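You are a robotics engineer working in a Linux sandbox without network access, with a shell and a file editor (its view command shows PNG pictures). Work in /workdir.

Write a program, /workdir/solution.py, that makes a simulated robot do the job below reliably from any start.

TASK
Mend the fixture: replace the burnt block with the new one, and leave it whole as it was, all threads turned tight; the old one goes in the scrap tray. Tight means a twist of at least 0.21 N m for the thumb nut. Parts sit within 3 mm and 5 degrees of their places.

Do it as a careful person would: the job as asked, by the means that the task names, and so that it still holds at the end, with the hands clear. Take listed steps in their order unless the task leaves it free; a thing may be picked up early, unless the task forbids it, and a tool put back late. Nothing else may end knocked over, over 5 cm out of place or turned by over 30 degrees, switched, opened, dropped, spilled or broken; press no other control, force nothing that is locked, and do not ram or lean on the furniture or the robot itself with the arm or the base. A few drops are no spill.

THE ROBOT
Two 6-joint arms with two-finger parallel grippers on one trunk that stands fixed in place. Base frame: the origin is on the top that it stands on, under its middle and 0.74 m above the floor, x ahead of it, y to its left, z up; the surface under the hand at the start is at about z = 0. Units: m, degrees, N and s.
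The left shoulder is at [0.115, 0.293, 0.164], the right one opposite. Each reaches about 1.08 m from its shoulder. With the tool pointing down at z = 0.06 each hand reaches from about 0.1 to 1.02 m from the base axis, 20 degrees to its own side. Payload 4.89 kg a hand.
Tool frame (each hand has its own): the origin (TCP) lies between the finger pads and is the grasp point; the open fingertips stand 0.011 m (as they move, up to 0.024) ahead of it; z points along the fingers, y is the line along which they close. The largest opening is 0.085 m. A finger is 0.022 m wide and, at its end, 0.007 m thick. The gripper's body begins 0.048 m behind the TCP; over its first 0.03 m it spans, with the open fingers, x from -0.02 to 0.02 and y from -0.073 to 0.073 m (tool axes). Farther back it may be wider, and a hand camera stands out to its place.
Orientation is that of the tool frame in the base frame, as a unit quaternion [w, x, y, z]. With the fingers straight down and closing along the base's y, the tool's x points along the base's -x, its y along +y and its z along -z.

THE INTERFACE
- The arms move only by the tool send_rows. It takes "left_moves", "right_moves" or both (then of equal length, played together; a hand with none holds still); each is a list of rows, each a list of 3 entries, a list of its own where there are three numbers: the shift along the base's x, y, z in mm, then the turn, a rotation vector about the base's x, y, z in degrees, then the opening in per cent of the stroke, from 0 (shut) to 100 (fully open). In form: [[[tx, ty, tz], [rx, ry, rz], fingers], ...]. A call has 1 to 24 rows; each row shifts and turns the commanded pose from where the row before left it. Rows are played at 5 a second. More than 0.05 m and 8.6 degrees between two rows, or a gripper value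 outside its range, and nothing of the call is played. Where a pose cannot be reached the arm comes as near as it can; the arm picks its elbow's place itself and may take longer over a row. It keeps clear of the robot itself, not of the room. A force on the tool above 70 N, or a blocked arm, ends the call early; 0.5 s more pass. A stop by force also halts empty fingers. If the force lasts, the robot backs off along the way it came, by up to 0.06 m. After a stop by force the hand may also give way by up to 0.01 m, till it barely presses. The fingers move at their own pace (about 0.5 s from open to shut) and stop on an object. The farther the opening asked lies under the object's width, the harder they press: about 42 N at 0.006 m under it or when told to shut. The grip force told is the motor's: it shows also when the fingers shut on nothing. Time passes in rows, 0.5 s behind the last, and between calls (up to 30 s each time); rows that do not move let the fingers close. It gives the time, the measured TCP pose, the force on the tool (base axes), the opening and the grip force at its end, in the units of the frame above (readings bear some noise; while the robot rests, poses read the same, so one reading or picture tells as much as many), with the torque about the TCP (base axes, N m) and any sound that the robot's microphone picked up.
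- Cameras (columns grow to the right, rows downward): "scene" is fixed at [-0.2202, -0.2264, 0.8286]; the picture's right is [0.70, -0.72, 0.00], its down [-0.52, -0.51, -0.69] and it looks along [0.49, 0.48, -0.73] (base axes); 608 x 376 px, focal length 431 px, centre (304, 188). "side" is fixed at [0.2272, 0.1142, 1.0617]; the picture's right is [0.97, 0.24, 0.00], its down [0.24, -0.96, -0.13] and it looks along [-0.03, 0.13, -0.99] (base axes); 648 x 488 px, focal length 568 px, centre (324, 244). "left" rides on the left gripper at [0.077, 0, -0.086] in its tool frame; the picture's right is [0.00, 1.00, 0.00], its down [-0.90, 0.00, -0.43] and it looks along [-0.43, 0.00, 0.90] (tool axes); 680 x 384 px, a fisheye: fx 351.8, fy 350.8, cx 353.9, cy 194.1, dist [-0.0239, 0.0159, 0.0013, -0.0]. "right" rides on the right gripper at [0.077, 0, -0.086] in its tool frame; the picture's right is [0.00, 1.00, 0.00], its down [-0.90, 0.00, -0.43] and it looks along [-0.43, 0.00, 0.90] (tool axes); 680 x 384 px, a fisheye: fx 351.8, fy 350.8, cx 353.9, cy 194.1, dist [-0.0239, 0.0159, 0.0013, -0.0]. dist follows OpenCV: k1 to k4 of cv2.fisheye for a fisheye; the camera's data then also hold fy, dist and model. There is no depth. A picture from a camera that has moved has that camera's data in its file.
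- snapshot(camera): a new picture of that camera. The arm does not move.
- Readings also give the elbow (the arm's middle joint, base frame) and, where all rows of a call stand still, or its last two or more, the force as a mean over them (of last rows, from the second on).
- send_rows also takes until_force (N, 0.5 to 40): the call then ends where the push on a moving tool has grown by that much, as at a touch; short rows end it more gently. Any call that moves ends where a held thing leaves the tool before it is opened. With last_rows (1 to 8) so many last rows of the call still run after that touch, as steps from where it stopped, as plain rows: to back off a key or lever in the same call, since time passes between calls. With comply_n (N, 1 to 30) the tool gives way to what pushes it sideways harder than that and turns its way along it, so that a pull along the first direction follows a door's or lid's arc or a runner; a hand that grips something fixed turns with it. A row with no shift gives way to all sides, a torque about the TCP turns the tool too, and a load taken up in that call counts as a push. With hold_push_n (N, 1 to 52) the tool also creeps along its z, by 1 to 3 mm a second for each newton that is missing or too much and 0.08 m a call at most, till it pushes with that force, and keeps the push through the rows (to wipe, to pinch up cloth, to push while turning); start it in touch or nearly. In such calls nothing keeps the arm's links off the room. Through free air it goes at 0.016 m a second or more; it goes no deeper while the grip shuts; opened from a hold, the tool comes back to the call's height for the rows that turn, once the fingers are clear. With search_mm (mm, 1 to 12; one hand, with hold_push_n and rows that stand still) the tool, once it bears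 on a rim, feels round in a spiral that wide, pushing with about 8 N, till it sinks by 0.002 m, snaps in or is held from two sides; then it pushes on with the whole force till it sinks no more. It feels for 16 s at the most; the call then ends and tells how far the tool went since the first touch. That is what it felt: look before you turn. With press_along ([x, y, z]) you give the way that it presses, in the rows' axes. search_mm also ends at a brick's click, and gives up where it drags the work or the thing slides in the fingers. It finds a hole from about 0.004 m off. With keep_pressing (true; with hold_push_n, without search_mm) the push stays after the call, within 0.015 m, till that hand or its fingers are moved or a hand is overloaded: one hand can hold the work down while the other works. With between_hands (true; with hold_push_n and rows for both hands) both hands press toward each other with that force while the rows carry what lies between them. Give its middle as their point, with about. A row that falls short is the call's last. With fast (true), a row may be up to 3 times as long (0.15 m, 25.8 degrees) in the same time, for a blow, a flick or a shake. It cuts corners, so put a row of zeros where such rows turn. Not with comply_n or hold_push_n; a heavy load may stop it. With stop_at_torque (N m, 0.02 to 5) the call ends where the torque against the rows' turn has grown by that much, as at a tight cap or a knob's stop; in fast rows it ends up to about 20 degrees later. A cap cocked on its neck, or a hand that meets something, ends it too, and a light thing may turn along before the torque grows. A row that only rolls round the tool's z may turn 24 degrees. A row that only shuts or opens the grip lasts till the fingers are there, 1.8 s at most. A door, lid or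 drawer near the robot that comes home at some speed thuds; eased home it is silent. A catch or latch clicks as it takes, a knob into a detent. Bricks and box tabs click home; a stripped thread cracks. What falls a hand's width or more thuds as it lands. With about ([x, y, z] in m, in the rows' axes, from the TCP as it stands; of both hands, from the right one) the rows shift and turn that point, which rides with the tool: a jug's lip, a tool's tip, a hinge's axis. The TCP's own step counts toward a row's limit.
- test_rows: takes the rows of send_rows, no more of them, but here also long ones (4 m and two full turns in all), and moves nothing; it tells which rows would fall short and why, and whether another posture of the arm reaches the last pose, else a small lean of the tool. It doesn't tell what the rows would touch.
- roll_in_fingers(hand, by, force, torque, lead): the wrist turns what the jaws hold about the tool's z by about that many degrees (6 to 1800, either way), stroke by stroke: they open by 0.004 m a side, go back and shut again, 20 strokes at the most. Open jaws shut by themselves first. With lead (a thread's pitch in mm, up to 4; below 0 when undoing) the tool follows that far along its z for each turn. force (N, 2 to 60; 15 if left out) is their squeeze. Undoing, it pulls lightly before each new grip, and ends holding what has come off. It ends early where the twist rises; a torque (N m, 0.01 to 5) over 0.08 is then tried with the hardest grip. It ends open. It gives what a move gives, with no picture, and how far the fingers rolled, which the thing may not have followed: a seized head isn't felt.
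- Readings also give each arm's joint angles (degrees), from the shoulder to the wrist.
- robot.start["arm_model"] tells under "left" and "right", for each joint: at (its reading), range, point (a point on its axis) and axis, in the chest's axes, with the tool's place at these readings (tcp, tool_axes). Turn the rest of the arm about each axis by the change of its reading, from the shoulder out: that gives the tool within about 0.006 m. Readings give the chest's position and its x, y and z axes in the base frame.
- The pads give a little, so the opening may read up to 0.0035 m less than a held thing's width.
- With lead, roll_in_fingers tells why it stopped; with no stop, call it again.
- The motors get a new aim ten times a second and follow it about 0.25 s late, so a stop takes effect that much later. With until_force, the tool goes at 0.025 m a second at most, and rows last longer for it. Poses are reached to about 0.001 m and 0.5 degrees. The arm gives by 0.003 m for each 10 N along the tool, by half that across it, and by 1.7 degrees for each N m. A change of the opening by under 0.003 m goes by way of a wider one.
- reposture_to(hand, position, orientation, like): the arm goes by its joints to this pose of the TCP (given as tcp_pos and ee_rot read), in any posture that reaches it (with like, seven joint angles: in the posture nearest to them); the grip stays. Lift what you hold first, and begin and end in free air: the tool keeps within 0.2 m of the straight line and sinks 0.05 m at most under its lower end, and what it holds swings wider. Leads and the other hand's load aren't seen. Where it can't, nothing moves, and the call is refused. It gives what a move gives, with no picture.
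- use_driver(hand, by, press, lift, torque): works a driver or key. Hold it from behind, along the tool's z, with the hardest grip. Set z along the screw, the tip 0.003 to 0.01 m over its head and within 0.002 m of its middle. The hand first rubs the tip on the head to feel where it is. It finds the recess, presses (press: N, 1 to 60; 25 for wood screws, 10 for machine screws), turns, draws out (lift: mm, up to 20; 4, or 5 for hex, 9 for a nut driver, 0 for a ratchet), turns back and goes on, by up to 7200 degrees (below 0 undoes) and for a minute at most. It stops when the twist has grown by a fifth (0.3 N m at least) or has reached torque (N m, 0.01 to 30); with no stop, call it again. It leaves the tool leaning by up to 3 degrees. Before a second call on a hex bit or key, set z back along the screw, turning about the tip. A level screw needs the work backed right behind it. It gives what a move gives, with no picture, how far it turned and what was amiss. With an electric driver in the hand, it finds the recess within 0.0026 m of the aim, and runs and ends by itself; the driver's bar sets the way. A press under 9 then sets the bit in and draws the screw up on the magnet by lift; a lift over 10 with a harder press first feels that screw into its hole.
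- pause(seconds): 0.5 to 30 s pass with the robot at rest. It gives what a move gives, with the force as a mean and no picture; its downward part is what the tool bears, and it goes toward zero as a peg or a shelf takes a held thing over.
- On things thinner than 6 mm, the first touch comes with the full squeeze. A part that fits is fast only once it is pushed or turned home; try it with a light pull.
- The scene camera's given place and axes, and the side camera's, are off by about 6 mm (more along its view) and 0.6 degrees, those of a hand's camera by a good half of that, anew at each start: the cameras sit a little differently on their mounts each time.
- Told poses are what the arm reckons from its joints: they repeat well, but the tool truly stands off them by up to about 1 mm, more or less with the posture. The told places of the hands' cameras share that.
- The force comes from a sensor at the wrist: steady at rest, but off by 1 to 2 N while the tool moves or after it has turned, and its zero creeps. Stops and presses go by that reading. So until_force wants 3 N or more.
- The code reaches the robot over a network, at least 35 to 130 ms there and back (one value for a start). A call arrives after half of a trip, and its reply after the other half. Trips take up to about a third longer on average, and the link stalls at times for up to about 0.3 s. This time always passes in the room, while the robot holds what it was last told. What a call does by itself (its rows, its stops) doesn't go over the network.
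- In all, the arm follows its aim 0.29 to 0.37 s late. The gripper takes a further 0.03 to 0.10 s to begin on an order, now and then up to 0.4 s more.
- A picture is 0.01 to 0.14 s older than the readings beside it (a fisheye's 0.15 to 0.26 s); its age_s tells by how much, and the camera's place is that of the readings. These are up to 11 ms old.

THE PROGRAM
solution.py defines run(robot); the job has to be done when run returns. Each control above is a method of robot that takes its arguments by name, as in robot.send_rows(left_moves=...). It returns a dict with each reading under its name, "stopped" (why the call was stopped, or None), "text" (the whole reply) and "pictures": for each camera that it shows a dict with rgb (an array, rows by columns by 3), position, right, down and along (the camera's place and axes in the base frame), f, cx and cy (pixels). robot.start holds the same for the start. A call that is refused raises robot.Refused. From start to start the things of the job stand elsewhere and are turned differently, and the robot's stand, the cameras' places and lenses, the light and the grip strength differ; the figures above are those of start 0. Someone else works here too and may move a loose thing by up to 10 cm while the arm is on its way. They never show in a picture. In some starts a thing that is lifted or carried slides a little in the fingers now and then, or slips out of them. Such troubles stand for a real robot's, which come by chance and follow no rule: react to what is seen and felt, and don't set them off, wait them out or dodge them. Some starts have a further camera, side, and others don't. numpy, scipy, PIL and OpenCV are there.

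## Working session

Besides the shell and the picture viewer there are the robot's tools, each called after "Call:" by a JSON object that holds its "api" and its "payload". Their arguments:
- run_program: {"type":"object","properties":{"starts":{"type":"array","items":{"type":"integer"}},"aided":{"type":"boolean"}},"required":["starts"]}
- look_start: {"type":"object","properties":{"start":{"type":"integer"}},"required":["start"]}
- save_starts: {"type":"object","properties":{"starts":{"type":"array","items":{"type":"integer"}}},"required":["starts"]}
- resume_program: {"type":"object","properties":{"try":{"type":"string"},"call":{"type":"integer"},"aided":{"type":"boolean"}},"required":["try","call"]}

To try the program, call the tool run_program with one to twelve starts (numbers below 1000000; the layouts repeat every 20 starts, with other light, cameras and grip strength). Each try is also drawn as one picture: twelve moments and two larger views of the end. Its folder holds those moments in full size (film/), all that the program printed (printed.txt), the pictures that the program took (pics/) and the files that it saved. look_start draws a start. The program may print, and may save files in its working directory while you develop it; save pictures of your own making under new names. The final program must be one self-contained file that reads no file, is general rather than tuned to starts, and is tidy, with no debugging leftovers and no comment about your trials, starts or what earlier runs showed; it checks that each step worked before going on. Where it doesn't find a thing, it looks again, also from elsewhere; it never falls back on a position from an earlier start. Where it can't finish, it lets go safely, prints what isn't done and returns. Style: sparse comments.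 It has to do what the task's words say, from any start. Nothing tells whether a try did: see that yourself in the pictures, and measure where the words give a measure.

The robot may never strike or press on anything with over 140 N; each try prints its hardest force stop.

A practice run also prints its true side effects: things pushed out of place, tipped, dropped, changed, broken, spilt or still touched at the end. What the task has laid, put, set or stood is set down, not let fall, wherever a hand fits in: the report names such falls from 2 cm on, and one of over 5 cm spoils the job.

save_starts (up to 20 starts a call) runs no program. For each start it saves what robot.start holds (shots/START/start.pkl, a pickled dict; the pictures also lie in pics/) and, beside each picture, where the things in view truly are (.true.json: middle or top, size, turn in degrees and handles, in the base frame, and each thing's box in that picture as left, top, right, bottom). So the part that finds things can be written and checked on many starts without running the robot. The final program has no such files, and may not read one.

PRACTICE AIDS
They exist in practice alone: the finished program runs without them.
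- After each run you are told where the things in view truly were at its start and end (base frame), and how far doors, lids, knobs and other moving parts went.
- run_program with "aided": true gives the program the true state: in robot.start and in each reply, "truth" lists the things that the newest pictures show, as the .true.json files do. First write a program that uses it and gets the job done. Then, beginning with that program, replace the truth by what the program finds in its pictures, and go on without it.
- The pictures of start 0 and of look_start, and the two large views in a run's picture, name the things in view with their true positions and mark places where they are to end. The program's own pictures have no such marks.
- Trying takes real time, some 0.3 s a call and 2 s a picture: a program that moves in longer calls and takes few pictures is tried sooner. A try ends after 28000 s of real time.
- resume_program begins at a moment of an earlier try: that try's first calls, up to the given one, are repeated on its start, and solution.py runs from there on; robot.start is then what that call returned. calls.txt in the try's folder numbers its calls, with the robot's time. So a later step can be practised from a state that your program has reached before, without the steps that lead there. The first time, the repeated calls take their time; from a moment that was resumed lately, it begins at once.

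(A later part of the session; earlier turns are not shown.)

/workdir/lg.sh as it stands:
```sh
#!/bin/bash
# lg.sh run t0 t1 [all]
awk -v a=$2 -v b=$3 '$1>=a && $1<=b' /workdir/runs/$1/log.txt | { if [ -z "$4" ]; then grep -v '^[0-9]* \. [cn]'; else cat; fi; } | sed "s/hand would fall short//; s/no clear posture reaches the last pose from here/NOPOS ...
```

Call:
{"api": "run_program", "payload": {"starts": [27,35,41,44], "aided": true}}

```text
start 27: the program ran to its end; ended at 1641 s after 1484 calls; force stops 0; side effects: none; picture: runs/013_start27/film.png
truly, at the start (base frame, m): new block middle [0.185, -0.046, 0.012], turned -37.0 degrees; guide plate middle [0.29, 0.0, 0.045], turned -90.0 degrees; nest frame middle [0.29, 0.0, 0.055], turned -90.0 degrees; thumb nut middle [0.29, 0.058, 0.068], turned -90.0 degrees; thumb nut middle [0.29, -0.058, 0.068], turned -90.0 degrees; burnt block middle [0.29, 0.0, 0.034], turned -90.0 degrees; head scrap top [0.202, -0.291, 0.004], turned 74.0 degrees; fixture leaflet middle [0.499, 0.04, 0.133], turned -98.0 degrees; scrap tray middle [0.202, -0.291, 0.013], turned 74.0 degrees
truly, at the end (base frame, m): new block middle [0.29, 0.0, 0.034], turned -90.0 degrees; guide plate middle [0.26, 0.32, 0.005], turned -91.0 degrees; nest frame middle [0.19, 0.07, 0.005], turned -90.0 degrees; thumb nut middle [0.304, 0.185, 0.008], turned 123.0 degrees; thumb nut middle [0.223, -0.125, 0.008], turned -11.0 degrees; burnt block middle [0.201, -0.29, 0.016], turned -61.0 degrees; head scrap top [0.202, -0.291, 0.004], turned 74.0 degrees
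Setback with the thumb nut: injected: the held thing left the tool
Setback with the thumb nut: injected: the held thing left the tool
Setback with the nest frame: the nest frame slipped out of the fingers
Setback with the guide plate: the guide plate slipped out of the fingers
Setback with the burnt block: the scrap tray is out of reach of this hand
Setback with the new block: injected: the held thing left the tool
Setback with the new block: injected: the held thing left the tool
Setback with the new block: injected: the held thing left the tool
Setback with the guide plate: stopped in row 7 (right hand): the held thing left the tool; the commanded pose is now the measured one
Setback with the guide plate: the fingers did not close on the guide plate
Setback with the guide plate: there is no clear way for the hand
Stopped: guide plate: there is no clear way for the hand. Not done: fit the guide plate; fit the nest frame; tighten a thumb nut; tighten a thumb nut; check the fixture.

start 35: the program ran to its end; ended at 1437 s after 877 calls; force stops 0; side effects: none; picture: runs/013_start35/film.png
truly, at the start (base frame, m): new block middle [0.164, -0.141, 0.012], turned 74.0 degrees; guide plate middle [0.24, 0.0, 0.045], turned -90.0 degrees; nest frame middle [0.24, 0.0, 0.055], turned -90.0 degrees; thumb nut middle [0.24, 0.058, 0.068], turned -90.0 degrees; thumb nut middle [0.24, -0.058, 0.068], turned -90.0 degrees; burnt block middle [0.24, 0.0, 0.034], turned -90.0 degrees; head scrap top [0.168, -0.277, 0.004], turned -116.0 degrees; fixture leaflet middle [0.49, -0.075, 0.133], turned -101.0 degrees
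truly, at the end (base frame, m): new block middle [0.24, 0.0, 0.034], turned -90.0 degrees; guide plate middle [0.24, 0.0, 0.045], turned -90.0 degrees; nest frame middle [0.24, -0.001, 0.055], turned -90.0 degrees; thumb nut middle [0.24, 0.058, 0.068], turned -98.0 degrees; thumb nut middle [0.24, -0.058, 0.068], turned -49.0 degrees; burnt block middle [0.169, -0.277, 0.016], turned -71.0 degrees; head scrap top [0.168, -0.277, 0.004], turned -116.0 degrees
Setback with the thumb nut: injected: the held thing left the tool
Setback with the thumb nut: injected: the held thing left the tool
Setback with the guide plate: injected: the held thing left the tool
Setback with the burnt block: the scrap tray is out of reach of this hand
Setback with the new block: injected: the held thing left the tool
Setback with the thumb nut: injected: the held thing left the tool
Setback with the thumb nut: there is no clear way for the hand
Setback with the thumb nut: the fingers met something on the way to the thumb nut
Setback with the thumb nut: the thumb nut slipped out of the fingers
Setback with the thumb nut: there is no clear way for the hand
Setback with the thumb nut: there is no clear way for the hand
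Setback with the thumb nut: stopped in row 9 (left hand): the held thing left the tool; the commanded pose is now the measured one
A thumb nut bears a twist of 0.47 N m.
A thumb nut bears a twist of 0.31 N m.
The fixture is mended and the burnt block lies in the scrap tray.

start 41: the program ran to its end; ended at 1571 s after 1620 calls; force stops 0; side effects: none; picture: runs/013_start41/film.png
truly, at the start (base frame, m): new block middle [0.311, -0.014, 0.012], turned 54.0 degrees; guide plate middle [0.29, 0.15, 0.045], turned -90.0 degrees; nest frame middle [0.29, 0.15, 0.055], turned -90.0 degrees; thumb nut middle [0.29, 0.208, 0.068], turned -90.0 degrees; thumb nut middle [0.29, 0.092, 0.068], turned -90.0 degrees; burnt block middle [0.29, 0.15, 0.034], turned -90.0 degrees; head scrap top [0.217, -0.173, 0.004], turned 166.0 degrees; fixture leaflet middle [0.53, 0.053, 0.133], turned -104.0 degrees
truly, at the end (base frame, m): new block middle [0.311, -0.014, 0.012], turned 54.0 degrees; guide plate middle [0.29, 0.15, 0.045], turned -90.0 degrees; nest frame middle [0.29, 0.15, 0.055], turned -90.0 degrees; thumb nut middle [0.23, 0.264, 0.008], turned -80.0 degrees; thumb nut middle [-0.021, 0.169, 0.014], turned -133.0 degrees; burnt block middle [0.29, 0.15, 0.034], turned -90.0 degrees; head scrap top [0.217, -0.173, 0.004], turned 166.0 degrees
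Setback with the thumb nut: injected: the held thing left the tool
Setback with the thumb nut: the thumb nut is not to be seen within reach
Setback with the thumb nut: the right hand cannot be parked
Setback with the thumb nut: injected: the held thing left the tool
Setback with the thumb nut: the thumb nut is not to be seen within reach
Setback with the thumb nut: the thumb nut is not to be seen within reach
Setback with the thumb nut: the thumb nut is not to be seen within reach
Setback with the thumb nut: the thumb nut is not to be seen within reach
Setback with the thumb nut: the thumb nut is not to be seen within reach
Setback with the thumb nut: the thumb nut is not to be seen within reach
Setback with the thumb nut: the thumb nut is not to be seen within reach
Setback with the thumb nut: the thumb nut is not to be seen within reach
Setback with the thumb nut: the thumb nut is not to be seen within reach
Setback with the thumb nut: the thumb nut is not to be seen within reach
Setback with the thumb nut: the thumb nut is not to be seen within reach
Setback with the thumb nut: the thumb nut is not to be seen within reach
Setback with the thumb nut: the thumb nut is not to be seen within reach
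Stopped: thumb nut: the thumb nut is not to be seen within reach. Not done: take off the thumb nut; take off the nest frame; take off the guide plate; scrap the burnt block; find the pocket's key; fit the new block; fit the guide plate; fit the nest frame; tighten a thumb nut; tighten a thumb nut; check the fixture.

start 44: the program ran to its end; ended at 973 s after 619 calls; force stops 0; side effects: none; picture: runs/013_start44/film.png
truly, at the start (base frame, m): new block middle [0.409, -0.123, 0.012], turned 118.0 degrees; guide plate middle [0.34, 0.1, 0.045], turned -90.0 degrees; nest frame middle [0.34, 0.1, 0.055], turned -90.0 degrees; thumb nut middle [0.34, 0.158, 0.068], turned -90.0 degrees; thumb nut middle [0.34, 0.042, 0.068], turned -90.0 degrees; burnt block middle [0.34, 0.1, 0.034], turned -90.0 degrees; head scrap top [0.134, -0.072, 0.004], turned 139.0 degrees; fixture leaflet middle [0.573, 0.201, 0.133], turned -85.0 degrees
truly, at the end (base frame, m): new block middle [0.34, 0.1, 0.034], turned -90.0 degrees; guide plate middle [0.339, 0.099, 0.045], turned -90.0 degrees; nest frame middle [0.257, 0.059, 0.005], turned -89.0 degrees; thumb nut middle [0.251, 0.16, 0.008], turned -60.0 degrees; thumb nut middle [0.521, -0.21, 0.008], turned 38.0 degrees; burnt block middle [0.134, -0.072, 0.016], turned -131.0 degrees; head scrap top [0.134, -0.072, 0.004], turned 139.0 degrees; fixture leaflet middle [0.573, 0.201, 0.133], turned -85.0 degrees
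Setback with the thumb nut: injected: the held thing left the tool
Setback with the new block: injected: the held thing left the tool
Setback with the guide plate: injected: the held thing left the tool
Setback with the nest frame: injected: the held thing left the tool
Setback with the nest frame: there is no clear way for the hand
Setback with the nest frame: there is no clear way for the hand
Setback with the nest frame: there is no clear way for the hand
Setback with the nest frame: there is no clear way for the hand
Setback with the nest frame: there is no clear way for the hand
Setback with the nest frame: there is no clear way for the hand
Setback with the nest frame: there is no clear way for the hand
Setback with the nest frame: there is no clear way for the hand
Setback with the nest frame: there is no clear way for the hand
Setback with the nest frame: there is no clear way for the hand
Setback with the nest frame: there is no clear way for the hand
Setback with the nest frame: there is no clear way for the hand
Setback with the nest frame: there is no clear way for the hand
Setback with the nest frame: there is no clear way for the hand
Setback with the nest frame: there is no clear way for the hand
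Stopped: nest frame: there is no clear way for the hand. Not done: fit the nest frame; tighten a thumb nut; tighten a thumb nut; check the fixture.
```

```bash
cd /workdir; grep -n "INJECT\|TRUTH\|STEP" runs/013_start27/log.txt | cut -c1-150; echo; grep -n "INJECT\|TRUTH" runs/013_start44/log.txt | cut -c1-150 | head -14
```

```text
1:0 STEP find the parts
18:14 STEP measure the fixture
54:76 STEP take off the thumb nut
110:180 INJECT thumb nut [308. 84. 112.]
162:213 TRUTH thumb nut True err [1. 0. 1.] tilt 179 180 [0.295, 0.233, 0.008]
204:260 TRUTH thumb nut True err [ 1. -0. -0.] tilt 91 90 [0.306, 0.183, 0.014]
245:303 TRUTH thumb nut True err [0. 0. 0.] tilt 0 0 [0.304, 0.185, 0.008]
246:303 STEP take off the thumb nut
299:406 INJECT thumb nut [277. -97. 112.]
341:422 TRUTH thumb nut True err [0. 0. 1.] tilt 173 172 [0.281, -0.121, 0.01]
383:476 TRUTH thumb nut True err [ 1. 1. -0.] tilt 90 90 [0.229, -0.123, 0.014]
431:522 TRUTH thumb nut True err [0. 0. 0.] tilt 0 0 [0.223, -0.125, 0.008]
432:522 STEP take off the nest frame
475:558 TRUTH nest frame True err [ 1. -0. 0.] tilt 0 0 [0.29, 0.0, 0.055]
491:589 STEP take off the guide plate
538:625 TRUTH guide plate True err [ 1. -0. -0.] tilt 0 0 [0.221, 0.234, 0.005]
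539:625 STEP scrap the burnt block
584:680 STEP find the pocket's key
588:685 STEP fit the new block
607:718 INJECT new block [214. -33. 72.]
654:735 TRUTH new block True err [1. 0. 0.] tilt 0 0 [0.207, -0.036, 0.012]
663:756 INJECT new block [291. -0. 73.]
733:791 TRUTH new block True err [ 1. -0. 0.] tilt 81 80 [0.222, -0.017, 0.017]
800:844 TRUTH new block True err [ 1. -0. 0.] tilt 0 0 [0.161, -0.068, 0.012]
809:868 INJECT new block [183. -57. 72.]
862:887 TRUTH new block True err [1. 0. 0.] tilt 0 0 [0.173, -0.062, 0.012]
888:932 STEP fit the guide plate
936:965 TRUTH guide plate True err [0. 0. 0.] tilt 0 0 [0.224, 0.233, 0.005]
1015:1008 TRUTH guide plate True err [1. 0. 0.] tilt 0 0 [0.178, 0.32, 0.005]
1195:1070 TRUTH guide plate True err [-1. -1. 0.] tilt 0 0 [0.178, 0.32, 0.005]
1263:1116 TRUTH guide plate True err [-2. 0. 0.] tilt 0 0 [0.261, 0.321, 0.005]
1335:1161 TRUTH guide plate True err [-1. -0. 0.] tilt 0 0 [0.26, 0.32, 0.005]
1403:1203 TRUTH guide plate True err [-2. -1. 0.] tilt 0 0 [0.261, 0.321, 0.005]
1473:1248 TRUTH guide plate True err [-1. -0. 0.] tilt 0 0 [0.261, 0.32, 0.005]
1542:1292 TRUTH guide plate True err [-1. 0. 0.] tilt 0 0 [0.26, 0.32, 0.005]
1612:1338 TRUTH guide plate True err [-2. -0. 0.] tilt 0 0 [0.261, 0.32, 0.005]
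1681:1381 TRUTH guide plate True err [-1. -0. 0.] tilt 0 0 [0.26, 0.321, 0.005]
1750:1426 TRUTH guide plate True err [-1. -0. 0.] tilt 0 0 [0.26, 0.321, 0.005]
1817:1467 TRUTH guide plate True err [-1. -0. 0.] tilt 0 0 [0.26, 0.321, 0.005]
1893:1511 TRUTH guide plate True err [-1. -0. 0.] tilt 0 0 [0.26, 0.32, 0.005]
1959:1554 TRUTH guide plate True err [-1. -1. 0.] tilt 0 0 [0.26, 0.321, 0.005]
2032:1599 TRUTH guide plate True err [-1. 0. 0.] tilt 0 0 [0.26, 0.32, 0.005]

173:284 INJECT thumb nut [323. 20. 112.]
198:299 TRUTH thumb nut False err [ 72. -140. 22.] tilt 0 0 [0.251, 0.16, 0.008]
211:324 TRUTH thumb nut False err [ 2. -4. 16.] tilt 0 0 [0.251, 0.16, 0.008]
248:350 TRUTH thumb nut True err [ 0. 0. -0.] tilt 91 90 [0.521, -0.212, 0.014]
291:396 TRUTH thumb nut True err [1. 0. 0.] tilt 0 0 [0.521, -0.21, 0.008]
370:504 INJECT new block [341. 101. 118.]
412:520 TRUTH new block True err [ 0. 1. -0.] tilt 11 11 [0.34, 0.087, 0.038]
468:564 TRUTH new block True err [0. 1. 0.] tilt 0 0 [0.431, 0.0, 0.012]
506:618 INJECT guide plate [275. 280. 106.]
542:635 TRUTH guide plate True err [0. 1. 0.] tilt 0 0 [0.278, 0.279, 0.005]
580:699 INJECT nest frame [290. 75. 106.]
619:716 TRUTH nest frame True err [0. 1. 0.] tilt 0 0 [0.257, 0.059, 0.005]
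```

View /workdir/runs/013_start44/film.png

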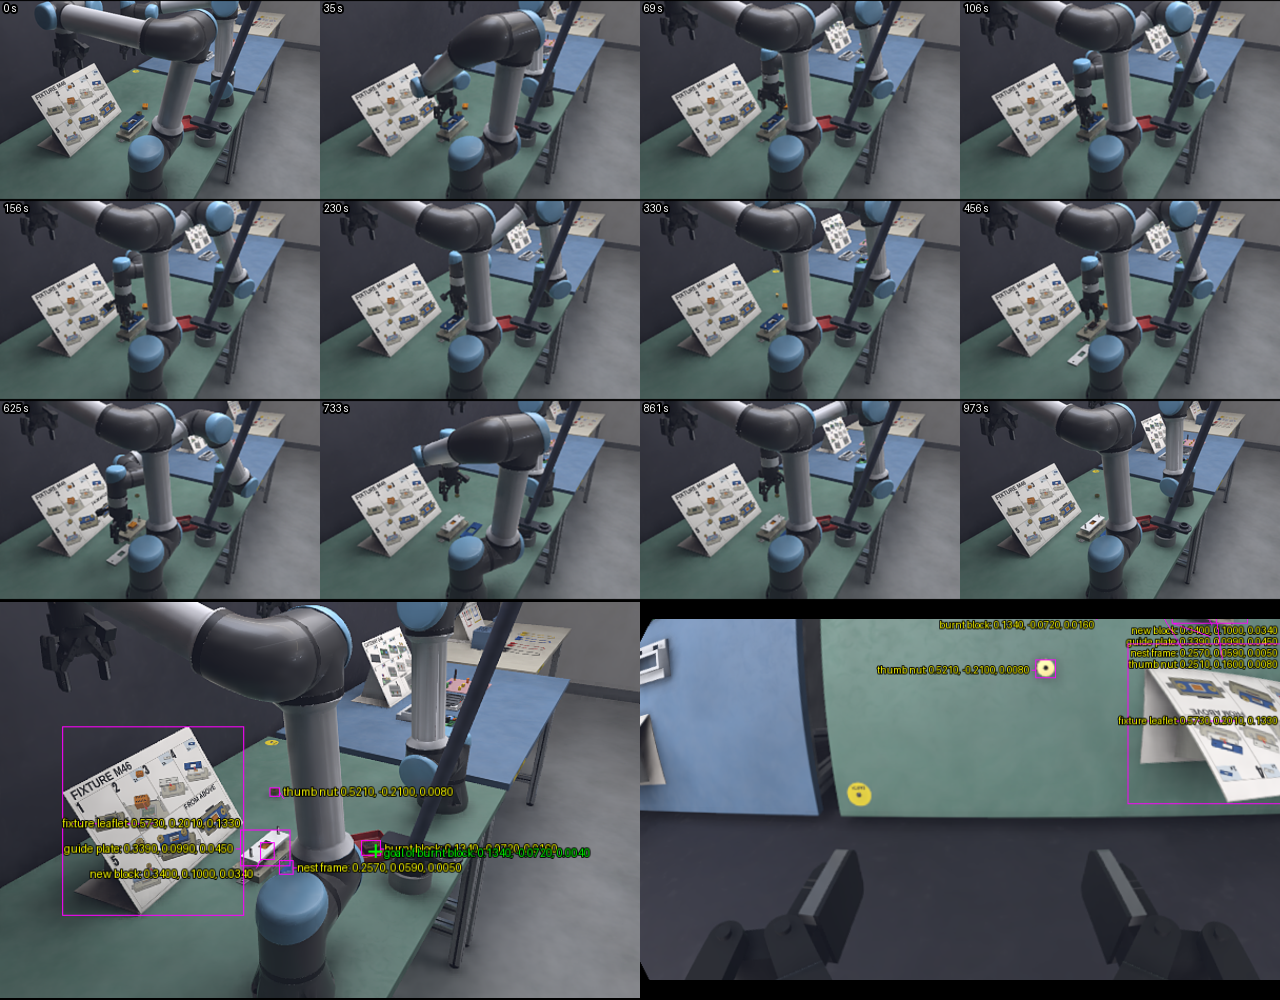

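```bash
cd /workdir && cat runs/013_start27/printed.txt | tail -16 | cut -c1-100 | uniq -c; ./lg.sh 013_start27 965 1075 | grep -v "variant\|fits\|view" | head -50; grep -c noreach runs/013_start27/log.txt;  ./lg.sh 013_start27 1116 1125 all 200 | grep -v "variant\|fits\|view" | head -20; grep leaflet runs/013_start27/log.txt
```

```text
      2 Setback with the thumb nut: injected: the held thing left the tool
      1 Setback with the nest frame: the nest frame slipped out of the fingers
      1 Setback with the guide plate: the guide plate slipped out of the fingers
      1 Setback with the burnt block: the scrap tray is out of reach of this hand
      3 Setback with the new block: injected: the held thing left the tool
      1 Setback with the guide plate: stopped in row 7 (right hand): the held thing left the tool; the comma
      1 Setback with the guide plate: the fingers did not close on the guide plate
      1 Setback with the guide plate: there is no clear way for the hand
      1 Stopped: guide plate: there is no clear way for the hand. Not done: fit the guide plate; fit the nes
965 lump [224. 228. 4.] [224.3 233.5 10.4 y32.3 t179.7] 0.89 0.97
965 all round guide plate 4 [224.3 233.5 0.4 y89.1 t0.3]
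965 try thumb nut [304.5 185.1 0.0 y30.2 t0.0] [304.0 185.1 0.0 y30.2 t0.0] 1.00
965 try thumb nut [304.0 185.1 0.0 y30.2 t0.0] [304.8 185.2 0.0 y30.2 t0.0] 1.00
965 try thumb nut [223.5 -124.7 0.0 y-4.3 t0.0] [222.5 -128.2 0.0 y-4.3 t0.0] 1.00
965 try thumb nut [223.5 -124.7 0.0 y-4.3 t0.0] [218.5 -129.7 0.0 y-4.3 t0.0] 0.00
965 try thumb nut [292.7 184.8 16.0 y26.8 t0.0] [293.2 185.3 13.7 y26.8 t0.4] 0.69
965 try thumb nut [305.2 185.0 0.0 y24.7 t0.0] [304.8 185.2 -0.0 y24.7 t0.0] 1.00
965 try nest frame [190.7 70.4 0.0 y90.2 t0.0] [189.8 69.5 0.1 y89.8 t0.0] 1.00
965 try nest frame [190.7 70.4 0.0 y90.2 t0.0] [191.3 69.9 -0.0 y90.1 t0.0] 0.93
965 try burnt block [200.4 -289.2 4.0 y119.4 t0.0] [195.4 -294.2 4.0 y110.4 t0.0] 0.00
965 try burnt block [200.4 -289.2 4.0 y119.4 t0.0] [195.4 -294.2 4.0 y110.4 t0.0] 0.00
965 try scrap tray [201.0 -289.1 -0.1 y73.9 t0.0] [196.0 -284.5 -0.1 y74.3 t0.0] 0.00
965 try scrap tray [201.0 -289.1 -0.1 y73.9 t0.0] [196.0 -294.1 -0.1 y70.9 t0.0] 0.00
965 TRUTH guide plate True err [0. 0. 0.] tilt 0 0 [0.224, 0.233, 0.005]
995 lump [180. 305. 4.] [179.1 319.8 0.3 y-91.5 t0.2] 0.87 0.91
995 all round guide plate 4 [179.1 319.8 0.3 y-91.5 t0.2]
1008 lump [171. 324. -8.] [179.1 320.0 0.7 y88.7 t0.2] 0.81 0.94
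1008 all round guide plate 2 [179.1 320.0 0.7 y88.7 t0.2]
1008 try thumb nut [304.8 185.2 0.0 y30.2 t0.0] [304.3 185.2 0.0 y30.2 t0.0] 1.00
1008 try thumb nut [223.5 -124.7 0.0 y-4.3 t0.0] [223.2 -127.3 0.0 y-4.3 t0.0] 1.00
1008 try nest frame [190.7 70.4 0.0 y90.2 t0.0] [190.2 69.4 0.1 y89.9 t0.0] 1.00
1008 try burnt block [200.4 -289.2 4.0 y119.4 t0.0] [195.4 -294.2 4.0 y110.4 t0.0] 0.00
1008 try burnt block [187.0 -256.2 0.0 y173.3 t0.0] [184.4 -252.3 0.0 y-16.2 t0.0] 0.00
1008 try burnt block [187.0 -256.2 0.0 y173.3 t0.0] [184.4 -252.3 0.0 y-16.2 t0.0] 0.00
1008 try scrap tray [201.0 -289.1 -0.1 y73.9 t0.0] [201.4 -286.6 -0.0 y71.5 t0.0] 0.00
1008 TRUTH guide plate True err [1. 0. 0.] tilt 0 0 [0.178, 0.32, 0.005]
1008 change left (0.4, 0.1, 0.6)
1052 try guide plate [179.1 320.0 0.0 y88.7 t0.0] [176.9 319.9 -0.0 y89.4 t0.0] 0.24
1052 try guide plate [18.9 180.6 0.0 y101.5 t0.0] [22.5 180.9 -0.0 y101.7 t0.0] 0.49
1052 try guide plate [17.6 383.8 0.0 y125.9 t0.0] [21.0 387.8 -0.0 y121.0 t0.0] 0.35
1052 try guide plate [18.9 180.6 0.0 y101.5 t0.0] [22.5 180.9 -0.0 y101.7 t0.0] 0.49
1052 try guide plate [17.6 383.8 0.0 y125.9 t0.0] [21.0 387.8 -0.0 y121.0 t0.0] 0.35
1052 locate guide plate None
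1070 lump [175. 320. 0.] [177.0 319.5 9.9 y17.9 t179.7] 0.88 0.96
1070 all round guide plate 4 [176.9 319.5 -0.1 y88.7 t0.3]
1070 try thumb nut [304.8 185.2 0.0 y30.2 t0.0] [302.7 185.2 0.0 y30.2 t0.0] 1.00
1070 try thumb nut [304.8 185.2 0.0 y30.2 t0.0] [302.3 185.0 0.0 y30.2 t0.0] 1.00
1070 try thumb nut [223.5 -124.7 0.0 y-4.3 t0.0] [218.5 -129.7 0.0 y-4.3 t0.0] 0.00
1070 try thumb nut [300.2 196.0 16.0 y90.9 t0.0] [301.3 194.2 12.8 y90.9 t0.8] 0.81
1070 try thumb nut [303.2 183.7 0.0 y87.8 t0.0] [302.7 185.3 0.0 y87.8 t0.0] 1.00
1070 try thumb nut [223.5 -124.7 0.0 y-4.3 t0.0] [218.5 -129.7 0.0 y-4.3 t0.0] 0.00
1070 try thumb nut [296.4 185.3 16.0 y154.9 t0.0] [296.9 185.6 13.2 y154.9 t0.2] 0.65
1070 try thumb nut [303.1 184.9 0.0 y161.8 t0.0] [302.3 185.0 -0.0 y161.8 t0.0] 1.00
1070 try nest frame [190.7 70.4 0.0 y90.2 t0.0] [189.0 69.3 0.0 y89.9 t0.0] 1.00
1070 try nest frame [190.7 70.4 0.0 y90.2 t0.0] [185.7 65.4 0.0 y87.2 t0.0] 0.00
1070 try burnt block [200.4 -289.2 4.0 y119.4 t0.0] [195.4 -294.2 4.0 y110.4 t0.0] 0.00
1070 try burnt block [200.4 -289.2 4.0 y119.4 t0.0] [195.4 -294.2 4.0 y110.4 t0.0] 0.00
1070 try burnt block [106.7 410.3 0.0 y96.8 t0.0] [107.4 408.2 0.0 y87.5 t0.0] 0.47
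1070 try burnt block [106.7 410.3 0.0 y96.8 t0.0] [107.4 408.2 0.0 y87.5 t0.0] 0.47
558
1116 . c853 l  [260.5 320.4 109.8] j -10.50 -169.20 F [-14.1, 7.4, 8.7] Tz -0.04 w 85.20 g 0.00 
1116 lump [260. 321. 4.] [259.4 321.0 -0.0 y88.8 t0.1] 0.91 0.97
1116 all round guide plate 4 [259.4 321.0 -0.0 y88.8 t0.1]
1116 try thumb nut [304.8 185.2 0.0 y30.2 t0.0] [299.8 180.2 0.0 y30.2 t0.0] 0.00
1116 try thumb nut [304.8 185.2 0.0 y30.2 t0.0] [302.9 184.8 0.0 y30.2 t0.0] 1.00
1116 try thumb nut [223.5 -124.7 0.0 y-4.3 t0.0] [218.5 -129.7 0.0 y-4.3 t0.0] 0.00
1116 try thumb nut [223.5 -124.7 0.0 y-4.3 t0.0] [218.5 -129.7 0.0 y-4.3 t0.0] 0.00
1116 try thumb nut [297.5 200.2 16.0 y88.4 t0.0] [299.0 199.2 12.5 y88.4 t1.0] 0.82
1116 try thumb nut [302.8 183.7 0.0 y88.6 t0.0] [302.9 184.8 0.0 y88.6 t0.0] 1.00
1116 try nest frame [190.7 70.4 0.0 y90.2 t0.0] [185.7 65.4 0.0 y87.2 t0.0] 0.00
1116 try nest frame [190.7 70.4 0.0 y90.2 t0.0] [191.0 70.4 0.0 y89.7 t0.0] 0.00
1116 try burnt block [200.4 -289.2 4.0 y119.4 t0.0] [195.4 -294.2 4.0 y110.4 t0.0] 0.00
1116 try burnt block [200.4 -289.2 4.0 y119.4 t0.0] [195.4 -294.2 4.0 y110.4 t0.0] 0.00
1116 try scrap tray [201.0 -289.1 -0.1 y73.9 t0.0] [196.0 -294.1 -0.1 y70.9 t0.0] 0.00
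1116 try scrap tray [201.0 -289.1 -0.1 y73.9 t0.0] [196.0 -294.1 -0.1 y70.9 t0.0] 0.00
1116 TRUTH guide plate True err [-2. 0. 0.] tilt 0 0 [0.261, 0.321, 0.005]
1116 . noreach left : row 2, 3, 4, 5, 6, 7 (row 2:  meet the robot's body; short by 0.004 m and 16.0 degrees; NOPOST; it does with the tool
1116 . noreach left : row 1, 2, 3, 4, 5 (row 1:  meet the robot's body; short by 0.007 m and 8.0 degrees; NOPOST; it does with the tool tur
1116 . noreach left : row 2, 3, 4, 5, 6, 7, 8 (row 2:  meet the robot's body; short by 0.008 m and 56.0 degrees; NOPOST; it does with the t
1116 . noreach left : row 2, 3, 4, 5, 6, 7 (row 2:  meet the robot's body; short by 0.005 m and 17.0 degrees; NOPOST; it does with the tool
14 leaflet [408.0 51.0 0.0 y-8.3 t0.0] 0.93
```

```bash
cd /workdir && ./lg.sh 013_start27 965 982 all 190 | grep -v "variant\|fits\|view\|try " | head -40;  echo; ./lg.sh 013_start27 1070 1116 all 190 | grep -v "variant\|fits\|view\|try " | head -60
```

```text
965 . c603 r  [274.9 177.7 150. ] j 57.90 128.70 F [0.4, -0.4, -0.7] Tz -0.04 w 84.80 g 0.00 
965 lump [224. 228. 4.] [224.3 233.5 10.4 y32.3 t179.7] 0.89 0.97
965 all round guide plate 4 [224.3 233.5 0.4 y89.1 t0.3]
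965 TRUTH guide plate True err [0. 0. 0.] tilt 0 0 [0.224, 0.233, 0.005]
972 . c606 r  [224.1 233.3 47.7] j 64.40 155.00 F [0.7, -0.5, -0.8] Tz -0.03 w 84.80 g 0.00 
973 . c607 r  [224.2 233.3 47.6] j 64.40 155.00 F [0.6, -0.6, -0.6] Tz -0.02 w 68.00 g 0.00 
976 . c608 r {'uf': 6} [224. 233.3 22.5] j 64.40 155.00 F [0.3, 0.4, 0.0] Tz 0.00 w 68.00 g 0.00 
977 . c609 r  [224.1 233.4 23.4] j 64.40 155.50 F [0.0, 0.2, 2.2] Tz 0.01 w 32.00 g 0.20 
980 . c610 r {'uf': 15} [224.3 233.3 62.5] j 64.40 155.50 F [-0.1, 0.0, -0.2] Tz -0.03 w 32.00 g 0.00 
981 . c611 r  [224.3 233.3 62.4] j 64.40 155.00 F [-0.3, -0.1, -0.5] Tz -0.02 w 68.00 g 0.00 
982 . c612 r  [224.3 233.3 62.4] j 64.40 155.00 F [0.5, 0.0, -0.2] Tz -0.02 w 84.80 g 0.00 

1070 . c804 l  [229.4 270.6 149.9] j 5.00 160.00 F [11.4, -7.3, -8.8] Tz 0.01 w 85.20 g 0.10 
1070 lump [175. 320. 0.] [177.0 319.5 9.9 y17.9 t179.7] 0.88 0.96
1070 all round guide plate 4 [176.9 319.5 -0.1 y88.7 t0.3]
1070 TRUTH guide plate True err [-1. -1. 0.] tilt 0 0 [0.178, 0.32, 0.005]
1070 . noreach left : row 1, 2, 3, 4, 5, 6, 7 (row 1:  meet the robot's body; short by 0.017 m and 33.0 degrees; NOPOST; it does with the t
1070 . noreach left : row 1, 2, 3, 4, 5 (row 1:  meet the robot's body; short by 0.078 m and 42.0 degrees; NOPOST; it does with the tool tu
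1070 . noreach left : row 1, 2, 3, 4, 5, 6, 7 (row 1:  meet the robot's body; short by 0.02 m and 37.0 degrees; NOPOST)
1070 . noreach left : row 1, 2, 3, 4, 5 (row 1:  meet the robot's body; short by 0.09 m and 44.0 degrees; NOPOST)
1070 . noreach left : row 1, 2, 3, 4, 5, 6, 7 (row 1:  meet the robot's body; short by 0.013 m and 26.0 degrees; NOPOST; it does with the t
1070 . noreach left : row 1, 2, 3, 4, 5 (row 1:  meet the robot's body; short by 0.067 m and 37.0 degrees; NOPOST; it does with the tool tu
1070 . noreach left : row 1, 2, 3, 4, 5, 6 (row 1:  meet the robot's body; short by 0.016 m and 33.0 degrees; NOPOST; it does with the tool
1070 . noreach left : row 1, 2, 3, 4 (row 1:  meet the robot's body; short by 0.077 m and 42.0 degrees; NOPOST; it does with the tool turne
1070 . noreach left : row 1, 2, 3, 4, 5, 6 (row 1:  meet the robot's body; short by 0.02 m and 37.0 degrees; NOPOST)
1070 . noreach left : row 1, 2, 3, 4 (row 1:  meet the robot's body; short by 0.089 m and 44.0 degrees; NOPOST)
1070 . noreach left : row 1, 2, 3, 4, 5, 6 (row 1:  meet the robot's body; short by 0.012 m and 26.0 degrees; NOPOST; it does with the tool
1070 . noreach left : row 1, 2, 3, 4 (row 1:  meet the robot's body; short by 0.066 m and 37.0 degrees; NOPOST; it does with the tool turne
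1070 . noreach left : row 1, 2, 3, 4, 5, 6, 7 (row 1:  meet the robot's body; short by 0.017 m and 33.0 degrees; NOPOST; it does with the t
1070 . noreach left : row 1, 2, 3, 4, 5 (row 1:  meet the robot's body; short by 0.078 m and 42.0 degrees; NOPOST; it does with the tool tu
1070 . noreach left : row 1, 2, 3, 4, 5, 6, 7 (row 1:  meet the robot's body; short by 0.021 m and 38.0 degrees; NOPOST)
1070 . noreach left : row 1, 2, 3, 4, 5, 6, 7 (row 1:  meet the robot's body; short by 0.011 m and 23.0 degrees; NOPOST; it does with the t
1070 . noreach left : row 1, 2, 3, 4, 5 (row 1:  meet the robot's body; short by 0.093 m and 45.0 degrees; NOPOST)
1070 . noreach left : row 1, 2, 3, 4, 5 (row 1:  meet the robot's body; short by 0.064 m and 36.0 degrees; NOPOST; it does with the tool tu
1070 . noreach left : row 2, 3, 4, 5, 6, 7 (row 2:  meet the robot's body; short by 0.027 m and 53.0 degrees; NOPOST)
1070 . noreach left : row 1, 2, 3, 4, 5 (row 1:  meet the robot's body; short by 0.024 m and 13.0 degrees; NOPOST; it does with the tool tu
1070 . noreach left : row 1, 2, 3, 4, 5, 6, 7 (row 1:  meet the robot's body; short by 0.02 m and 41.0 degrees; another posture of the arm reaches the last pose)
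1070 . noreach left : row 1, 2, 3, 4, 5 (row 1:  meet the robot's body; short by 0.093 m and 49.0 degrees; NOPOST)
1070 . noreach left : row 1, 2, 3, 4, 5, 6, 7 (row 1:  meet the robot's body; short by 0.009 m and 16.0 degrees; NOPOST)
1070 . noreach left : row 2, 3, 4, 5, 6, 7 (row 2:  meet the robot's body; short by 0.022 m and 46.0 degrees; NOPOST)
1070 . noreach left : row 1, 2, 3, 4, 5 (row 1:  meet the robot's body; short by 0.065 m and 33.0 degrees; NOPOST; it does with the tool tu
1084 . c832 l  [176.5 287.2 50.1] j 33.00 124.10 F [9.5, -5.3, -7.1] Tz 0.58 w 85.20 g 0.00 
1085 . c833 l  [176.4 287.2 50. ] j 33.50 124.70 F [9.8, -5.5, -6.9] Tz 0.60 w 68.40 g 0.10 
1088 . c834 l {'uf': 6} [176.4 287.3 25.1] j 33.40 124.60 F [-0.4, -0.5, 0.8] Tz -0.01 w 68.40 g 0.10 
1090 . c835 l  [176.3 287.1 25.4] j 33.20 124.30 F [-0.2, 0.0, 0.2] Tz -0.01 w 50.00 g 37.90 
1090 hold guide plate [18.7 0.0 -36.6 y0.2 t24.8] [ 89. 0. -25.] 50.00
1091 . c836 l {'uf': 20} [175.8 287.4 37.3] j 33.20 124.30 F [0.2, -0.1, -1.5] Tz -0.01 w 50.00 g 37.60 
1096 . c838 l  [259.2 288.3 55. ] j 23.60 114.40 F [0.3, 0.0, -1.1] Tz 0.03 w 50.00 g 37.50 
1100 . c839 l {'uf': 4} [259.5 288.4 25.5] j 23.70 114.40 F [-0.1, -0.8, 0.9] Tz -0.05 w 50.00 g 37.20  13 (left hand): the force on the tool changed by as much as was asked
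1100 set_down guide plate True -0.00 [ 89. -0. -25.]
1101 . c840 l  [259.5 288.4 25.5] j 23.70 114.40 F [0.0, -0.2, 0.1] Tz 0.00 w 68.00 g 0.00 
1102 . c841 l  [258.8 288.5 65.4] j 23.70 114.50 F [-0.4, -0.4, 0.2] Tz -0.04 w 68.00 g 0.00 
1103 . c842 l  [258.8 288.5 65.3] j 23.80 114.50 F [-0.5, -0.2, 0.1] Tz -0.05 w 85.20 g 0.10 
1106 . c844 l  [260.6 320.7 110.3] j -10.80 100.50 F [0.2, -1.0, -0.2] Tz -0.02 w 85.20 g 0.00 
1110 . c847 l  [259.9 321.2 110. ] j -10.70 10.30 F [-4.8, 2.3, 2.8] Tz -0.01 w 85.20 g 0.10 
1113 . c850 l  [260. 320.8 109.8] j -10.30 -78.90 F [-11.1, 5.3, 6.7] Tz -0.04 w 85.20 g 0.00 
1116 . c853 l  [260.5 320.4 109.8] j -10.50 -169.20 F [-14.1, 7.4, 8.7] Tz -0.04 w 85.20 g 0.00 
1116 lump [260. 321. 4.] [259.4 321.0 -0.0 y88.8 t0.1] 0.91 0.97
1116 all round guide plate 4 [259.4 321.0 -0.0 y88.8 t0.1]
1116 TRUTH guide plate True err [-2. 0. 0.] tilt 0 0 [0.261, 0.321, 0.005]
1116 . noreach left : row 2, 3, 4, 5, 6, 7 (row 2:  meet the robot's body; short by 0.004 m and 16.0 degrees; NOPOST; it does with the tool
1116 . noreach left : row 1, 2, 3, 4, 5 (row 1:  meet the robot's body; short by 0.007 m and 8.0 degrees; NOPOST; it does with the tool tur
1116 . noreach left : row 2, 3, 4, 5, 6, 7, 8 (row 2:  meet the robot's body; short by 0.008 m and 56.0 degrees; NOPOST; it does with the t
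1116 . noreach left : row 2, 3, 4, 5, 6, 7 (row 2:  meet the robot's body; short by 0.005 m and 17.0 degrees; NOPOST; it does with the tool
1116 . noreach left : row 1, 2, 3, 4, 5 (row 1:  meet the robot's body; short by 0.013 m and 13.0 degrees; NOPOST; it does with the tool tu
1116 . noreach left : row 2, 3, 4, 5, 6, 7, 8 (row 2:  meet the robot's body; short by 0.009 m and 61.0 degrees; NOPOST; it does with the t
1116 . noreach left : row 6, 7 (row 6:  meet the robot's body; short by 0.024 m and 0.0 degrees; NOPOST; it does with the tool turned by [0
1116 . noreach left : row 4, 5 (row 4:  meet the robot's body; short by 0.024 m and 0.0 degrees; NOPOST; it does with the tool turned by [0
1116 . noreach left : row 4, 5, 6, 7, 8 (row 4: joint 6 at its end (1 is at the shoulder); short by 0.014 m and 87.0 degrees; NOPOST; it does with the t
1116 . noreach left : row 2, 3, 4, 5, 6 (row 2:  meet the robot's body; short by 0.004 m and 15.0 degrees; NOPOST; it does with the tool tu
1116 . noreach left : row 1, 2, 3, 4 (row 1:  meet the robot's body; short by 0.005 m and 5.0 degrees; NOPOST; it does with the tool turned
1116 . noreach left : row 2, 3, 4, 5, 6, 7 (row 2:  meet the robot's body; short by 0.008 m and 56.0 degrees; NOPOST; it does with the tool
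```

```bash
cd /workdir && grep "INJECT\|TRUTH\|STEP\|change\| hold \|set_down" runs/013_start35/log.txt | grep -v "\. c" | cut -c1-130 | sed -n '22,80p'; echo;  grep "INJECT\|TRUTH\|STEP\|change\| hold \|set_down\|all round" runs/013_start41/log.txt | grep -v "\. c" | cut -c1-130 | head -32
```

```text
459 hold guide plate [0.3 0.0 -23.4 y-180.0 t0.3] [85. 1. 32.] 50.50
471 set_down guide plate True 0.50 [85. -0. -0.]
488 TRUTH guide plate True err [0. 1. 0.] tilt 0 0 [0.254, 0.214, 0.005]
488 STEP scrap the burnt block
500 change left (0.4, 0.1, 0.6)
524 hold burnt block [-0.7 0.0 -33.0 y-180.0 t0.1] [-90. 0. 0.] 30.00
537 set_down burnt block True -0.20 [-71. 0. 0.]
558 TRUTH burnt block True err [-1. -1. 0.] tilt 0 0 [0.169, -0.277, 0.016]
558 STEP find the pocket's key
581 STEP fit the new block
581 change right (0.58, 0.33, 0.48)
609 hold new block [0.9 -0.0 -33.0 y0.0 t0.1] [74. 0. 0.] 30.00
619 INJECT new block [240. 1. 117.]
634 TRUTH new block True err [ 0. 0. -0.] tilt 0 0 [0.237, -0.005, 0.04]
649 hold new block [0.9 -0.0 -32.6 y-180.0 t0.4] [97. 0. 0.] 30.00
662 STEP fit the guide plate
671 hold guide plate [-0.2 -0.0 -23.4 y-0.0 t0.1] [86. 0. 0.] 50.00
688 STEP fit the nest frame
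697 hold nest frame [-0.1 0.0 -22.9 y-0.0 t0.3] [90. 0. 0.] 50.00
713 STEP tighten a thumb nut
725 hold thumb nut [-0.3 -0.0 -27.9 y0.0 t0.3] [59. 0. 0.] 28.10
730 INJECT thumb nut [260. 106. 112.]
766 TRUTH thumb nut True err [0. 1. 1.] tilt 179 180 [0.313, 0.113, 0.008]
785 hold thumb nut [2.3 -0.0 -14.9 y142.4 t154.5] [-51. -1. -25.] 27.50
800 set_down thumb nut True -0.10 [106. 0. 62.]
820 TRUTH thumb nut True err [-0. -0. -0.] tilt 91 90 [0.3, 0.166, 0.014]
836 hold thumb nut [9.8 -0.0 -22.3 y-18.7 t66.0] [106. -0. -25.] 28.10
850 change left (0.4, 0.1, 0.6)
880 TRUTH thumb nut True err [-0. 0. -0.] tilt 91 90 [0.301, 0.166, 0.014]
915 TRUTH thumb nut True err [-0. -0. 0.] tilt 91 90 [0.301, 0.166, 0.014]
929 hold thumb nut [7.5 -0.0 -32.3 y131.8 t65.8] [113. -31. -23.] 22.70
948 TRUTH thumb nut True err [-0. -0. -0.] tilt 90 90 [0.326, 0.176, 0.014]
968 hold thumb nut [9.3 -0.1 -21.6 y1.7 t65.4] [104. -0. -25.] 27.50
982 change right (0.4, 0.1, 0.6)
1016 TRUTH thumb nut True err [0. 0. 0.] tilt 90 90 [0.325, 0.176, 0.014]
1031 hold thumb nut [4.5 -0.0 -32.8 y88.1 t65.0] [111. -31. -23.] 23.20
1038 change left (0.58, 0.33, 0.48)
1069 TRUTH thumb nut True err [-0. -0. -0.] tilt 90 90 [0.349, 0.195, 0.014]
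1090 hold thumb nut [5.3 0.0 -32.3 y-146.8 t65.8] [127. -31. -23.] 22.70
1128 TRUTH thumb nut True err [-0. -1. -0.] tilt 0 0 [0.226, 0.208, 0.008]
1144 hold thumb nut [0.3 -0.0 -27.3 y0.0 t0.1] [-43. 0. 0.] 27.50
1164 hold thumb nut [-0.1 0.0 -27.2 y0.0 t0.3] [-45. 0. 0.] 27.50
1277 STEP tighten a thumb nut
1277 change right (0.58, 0.33, 0.48)
1297 hold thumb nut [0.3 -0.0 -27.0 y-0.0 t0.3] [45. 0. 0.] 27.50
1315 hold thumb nut [-0.7 0.0 -27.3 y-0.0 t0.1] [45. 0. 0.] 27.50
1423 STEP check the fixture

0 STEP find the parts
5 change left (0.58, 0.33, 0.48)
14 STEP measure the fixture
34 change right (0.58, 0.33, 0.48)
72 STEP take off the thumb nut
95 hold thumb nut [-0.7 0.0 -27.5 y-0.0 t0.1] [67. 0. 0.] 27.50
177 INJECT thumb nut [223. 270. 112.]
189 all round thumb nut 2 [229.3 265.1 -0.8 y-56.9 t0.5]
189 TRUTH thumb nut True err [-1. 1. 0.] tilt 0 0 [0.23, 0.264, 0.008]
189 STEP take off the thumb nut
212 all round thumb nut 0 None
212 TRUTH thumb nut False err [-1. 0. 0.] tilt 0 0 [0.29, 0.092, 0.068]
224 change left (0.4, 0.1, 0.6)
224 change right (0.4, 0.1, 0.6)
243 hold thumb nut [0.3 -0.0 -27.1 y0.0 t0.2] [67. 0. 0.] 27.50
332 INJECT thumb nut [228. 29. 110.]
349 all round thumb nut 4 None
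349 TRUTH thumb nut False err [ -1. -234. 0.] tilt 0 0 [0.23, 0.264, 0.008]
375 all round thumb nut 4 None
375 TRUTH thumb nut False err [-1. -5. 16.] tilt 0 0 [0.23, 0.264, 0.008]
400 all round thumb nut 4 None
400 TRUTH thumb nut False err [ 70. -289. 24.] tilt 0 0 [0.23, 0.264, 0.008]
416 change left (0.58, 0.33, 0.48)
444 all round thumb nut 4 None
444 TRUTH thumb nut False err [ -1. -234. 0.] tilt 0 0 [0.23, 0.264, 0.008]
472 all round thumb nut 4 None
472 TRUTH thumb nut False err [-1. -7. 16.] tilt 0 0 [0.23, 0.264, 0.008]
485 all round thumb nut 4 None
485 TRUTH thumb nut False err [ 74. -280. 24.] tilt 0 0 [0.23, 0.264, 0.008]
514 change right (0.58, 0.33, 0.48)
539 all round thumb nut 4 None
539 TRUTH thumb nut False err [ -1. -234. 0.] tilt 0 0 [0.23, 0.264, 0.008]
```

```bash
cd /workdir && ./lg.sh 013_start41 177 226 all 150 | grep -v "variant\|fits\|view\|try " | awk '/noreach/{n++; if(n>2) next} !/noreach/{n=0} {print}' | head -60; echo; ./lg.sh 013_start35 836 850 all 190 | grep -v "variant\|fits\|view\|try " | head -30
```

```text
177 . c117 r  [222.7 270. 111.7] j 65.80 -0.60 F [-2.5, -0.2, 1.2] Tz 0.02 w 11.20 g 0.10 
177 INJECT thumb nut [223. 270. 112.]
178 . c118 r  [222.8 270. 111.6] j 65.80 -0.60 F [-1.6, -0.1, 1.0] Tz 0.02 w 43.90 g 0.00 
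179 . c119 r {'uf': 15} [223. 270.1 120.5] j 65.80 -0.60 F [-0.2, 0.8, -1.1] Tz -0.01 w 43.90 g 0.10 
181 . c120 r  [223.3 270.1 120.3] j 65.70 -0.50 F [1.6, 1.1, -1.2] Tz -0.07 w 85.10 g 0.00 
181 . noreach right : row 1, 2, 3 (row 1:  meet the other arm; short by 0.003 m and 66.0 degrees; another posture of the arm reaches the last pose)
181 . noreach right : row 1, 2 (row 1:  meet the other arm; short by 0.005 m and 108.0 degrees; another posture of the arm reaches the last pose)
185 . c125 r  [274.4 220.2 154.9] j 60.00 -141.10 F [1.1, 0.0, -1.8] Tz -0.01 w 85.10 g 0.10 
185 EXTRA ['the left upper arm leant on something, up to 14 N']
189 . c128 r  [223.9 271.1 115.7] j 65.70 -45.20 F [1.2, -0.5, -0.3] Tz 0.00 w 85.10 g 0.20 
189 . noreach right : row 1 (row 1:  meet the other arm; short by 0.0 m and 90.0 degrees; NOPOST; it does with the tool turned by [-5.0, 1
189 . noreach right : row 1 (row 1:  meet the other arm; short by 0.0 m and 115.0 degrees; NOPOST; it does with the tool turned by [1.0, 1
189 lump [227. 267. 8.] [229.3 265.1 -0.8 y-56.9 t0.5] 0.94 0.94
189 all round thumb nut 2 [229.3 265.1 -0.8 y-56.9 t0.5]
189 TRUTH thumb nut True err [-1. 1. 0.] tilt 0 0 [0.23, 0.264, 0.008]
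189 STEP take off the thumb nut
189 . noreach right : row 1, 2 (row 1:  meet the other arm; short by 0.017 m and 0.0 degrees; another posture of the arm reaches the last pose)
189 . noreach right : row 1, 2, 3, 4 (row 1:  meet the other arm; short by 0.017 m and 0.0 degrees; another posture of the arm reaches the last pose)
212 . c440 r  [223.9 271. 115.7] j 65.70 -45.30 F [1.7, 0.5, -0.9] Tz 0.00 w 85.10 g 0.10 
212 . noreach right : row 1, 2 (row 1:  meet the other arm; short by 0.011 m and 0.0 degrees; another posture of the arm reaches the last pose)
212 . noreach right : row 1, 2 (row 1:  meet the other arm; short by 0.011 m and 0.0 degrees; another posture of the arm reaches the last pose)
212 all round thumb nut 0 None
212 TRUTH thumb nut False err [-1. 0. 0.] tilt 0 0 [0.29, 0.092, 0.068]
212 . noreach right : row 1, 2, 3 (row 1:  meet the other arm; short by 0.24 m and 0.0 degrees; another posture of the arm reaches the last pose)
212 . noreach right : row 1, 2, 3, 4, 5 (row 1:  meet the other arm; short by 0.24 m and 0.0 degrees; another posture of the arm reaches the last pose
224 . c615 r {'uf': 15} [223.7 270.9 120.1] j 65.70 -45.30 F [-0.1, 0.7, 0.1] Tz -0.01 w 85.10 g 0.10 
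224 change left (0.4, 0.1, 0.6)
224 . noreach right : row 1, 2, 3 (row 1:  meet the other arm; short by 0.08 m and 0.0 degrees; another posture of the arm reaches the last pose)
224 . noreach right : row 1, 2, 3, 4 (row 1:  meet the other arm; short by 0.08 m and 0.0 degrees; another posture of the arm reaches the last pose)
224 change right (0.4, 0.1, 0.6)
224 . noreach right : row 1, 2, 3 (row 1:  meet the other arm; short by 0.08 m and 0.0 degrees; another posture of the arm reaches the last pose)
224 . noreach right : row 1, 2, 3, 4 (row 1:  meet the other arm; short by 0.08 m and 0.0 degrees; another posture of the arm reaches the last pose)

836 . c533 r  [303. 156.3 30.2] j 46.30 -57.50 F [-0.1, -0.6, 0.5] Tz 0.01 w 28.10 g 31.80 
836 hold thumb nut [9.8 -0.0 -22.3 y-18.7 t66.0] [106. -0. -25.] 28.10
838 . c534 r {'uf': 20} [303.8 156.5 42.1] j 46.30 -57.50 F [0.0, 0.1, -1.1] Tz -0.02 w 28.10 g 31.90 
841 . c535 r {'uf': 12} [303.1 156.4 81.7] j 46.30 -57.50 F [0.0, -0.3, -0.9] Tz -0.02 w 28.10 g 31.80 
841 slide thumb nut [9.8 -0.0 -22.3 y-18.7 t66.0] 0.61 0.96
846 . c538 r {'uf': 4} [303.1 156.7 30.4] j 46.40 -57.40 F [0.7, 0.0, 0.8] Tz 0.07 w 28.10 g 32.30  16 (right hand): the force on the tool changed by as much as was asked
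847 . c539 r  [303.1 156.7 30.3] j 46.40 -57.40 F [0.3, 0.2, 0.7] Tz 0.05 w 44.00 g 0.00 
850 . c540 r {'uf': 15} [303.1 156.8 69.9] j 46.40 -57.50 F [-0.1, 0.5, -0.6] Tz -0.04 w 44.00 g 0.20 
850 change left (0.4, 0.1, 0.6)
```

```bash
cd /workdir && grep -l "leant" runs/*/log.txt; grep -h "EXTRA" runs/*/log.txt | sed 's/^[0-9]* //; s/[0-9.]\+/N/g' | sort | uniq -c | sort -rn | head; ls shots; python - <<'E'
import cv2,glob,numpy as np
ims=[]
for s in range(20):
    f=glob.glob(f'shots/{s}/pics/*scene.png')
    if f:
        im=cv2.resize(cv2.imread(f[0]),(380,235),interpolation=cv2.INTER_AREA); cv2.putText(im,str(s),(4,16),0,0.6,(0,255,255),2); ims.append(im)
while len(ims)%4: ims.append(ims[0]*0)
cv2.imwrite('v/m.png',np.vstack([np.hstack(ims[i:i+4]) for i in range(0,len(ims),4)]))
E
```

```text
runs/013_start41/log.txt
     14 EXTRA ['the right tool went since the first touch: [-N, -N, -N]']
      8 EXTRA ['the right tool went since the first touch: [N, -N, N]']
      8 EXTRA ['the right tool went since the first touch: [N, -N, -N]']
      7 EXTRA ['the right tool went since the first touch: [-N, -N, N]']
      4 EXTRA ['the right tool went since the first touch: [-N, N, -N]']
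      4 EXTRA ['heard: thud']
      2 EXTRA ['the right tool went since the first touch: [N, N, -N]']
      1 EXTRA ['the left upper arm leant on something, up to N N']
      1 EXTRA ['the left tool went since the first touch: [N, N, -N]']
      1 EXTRA ['the left tool went since the first touch: [-N, N, N]']
0
1
10
11
12
13
14
15
16
17
18
19
2
3
4
5
6
7
8
9
```

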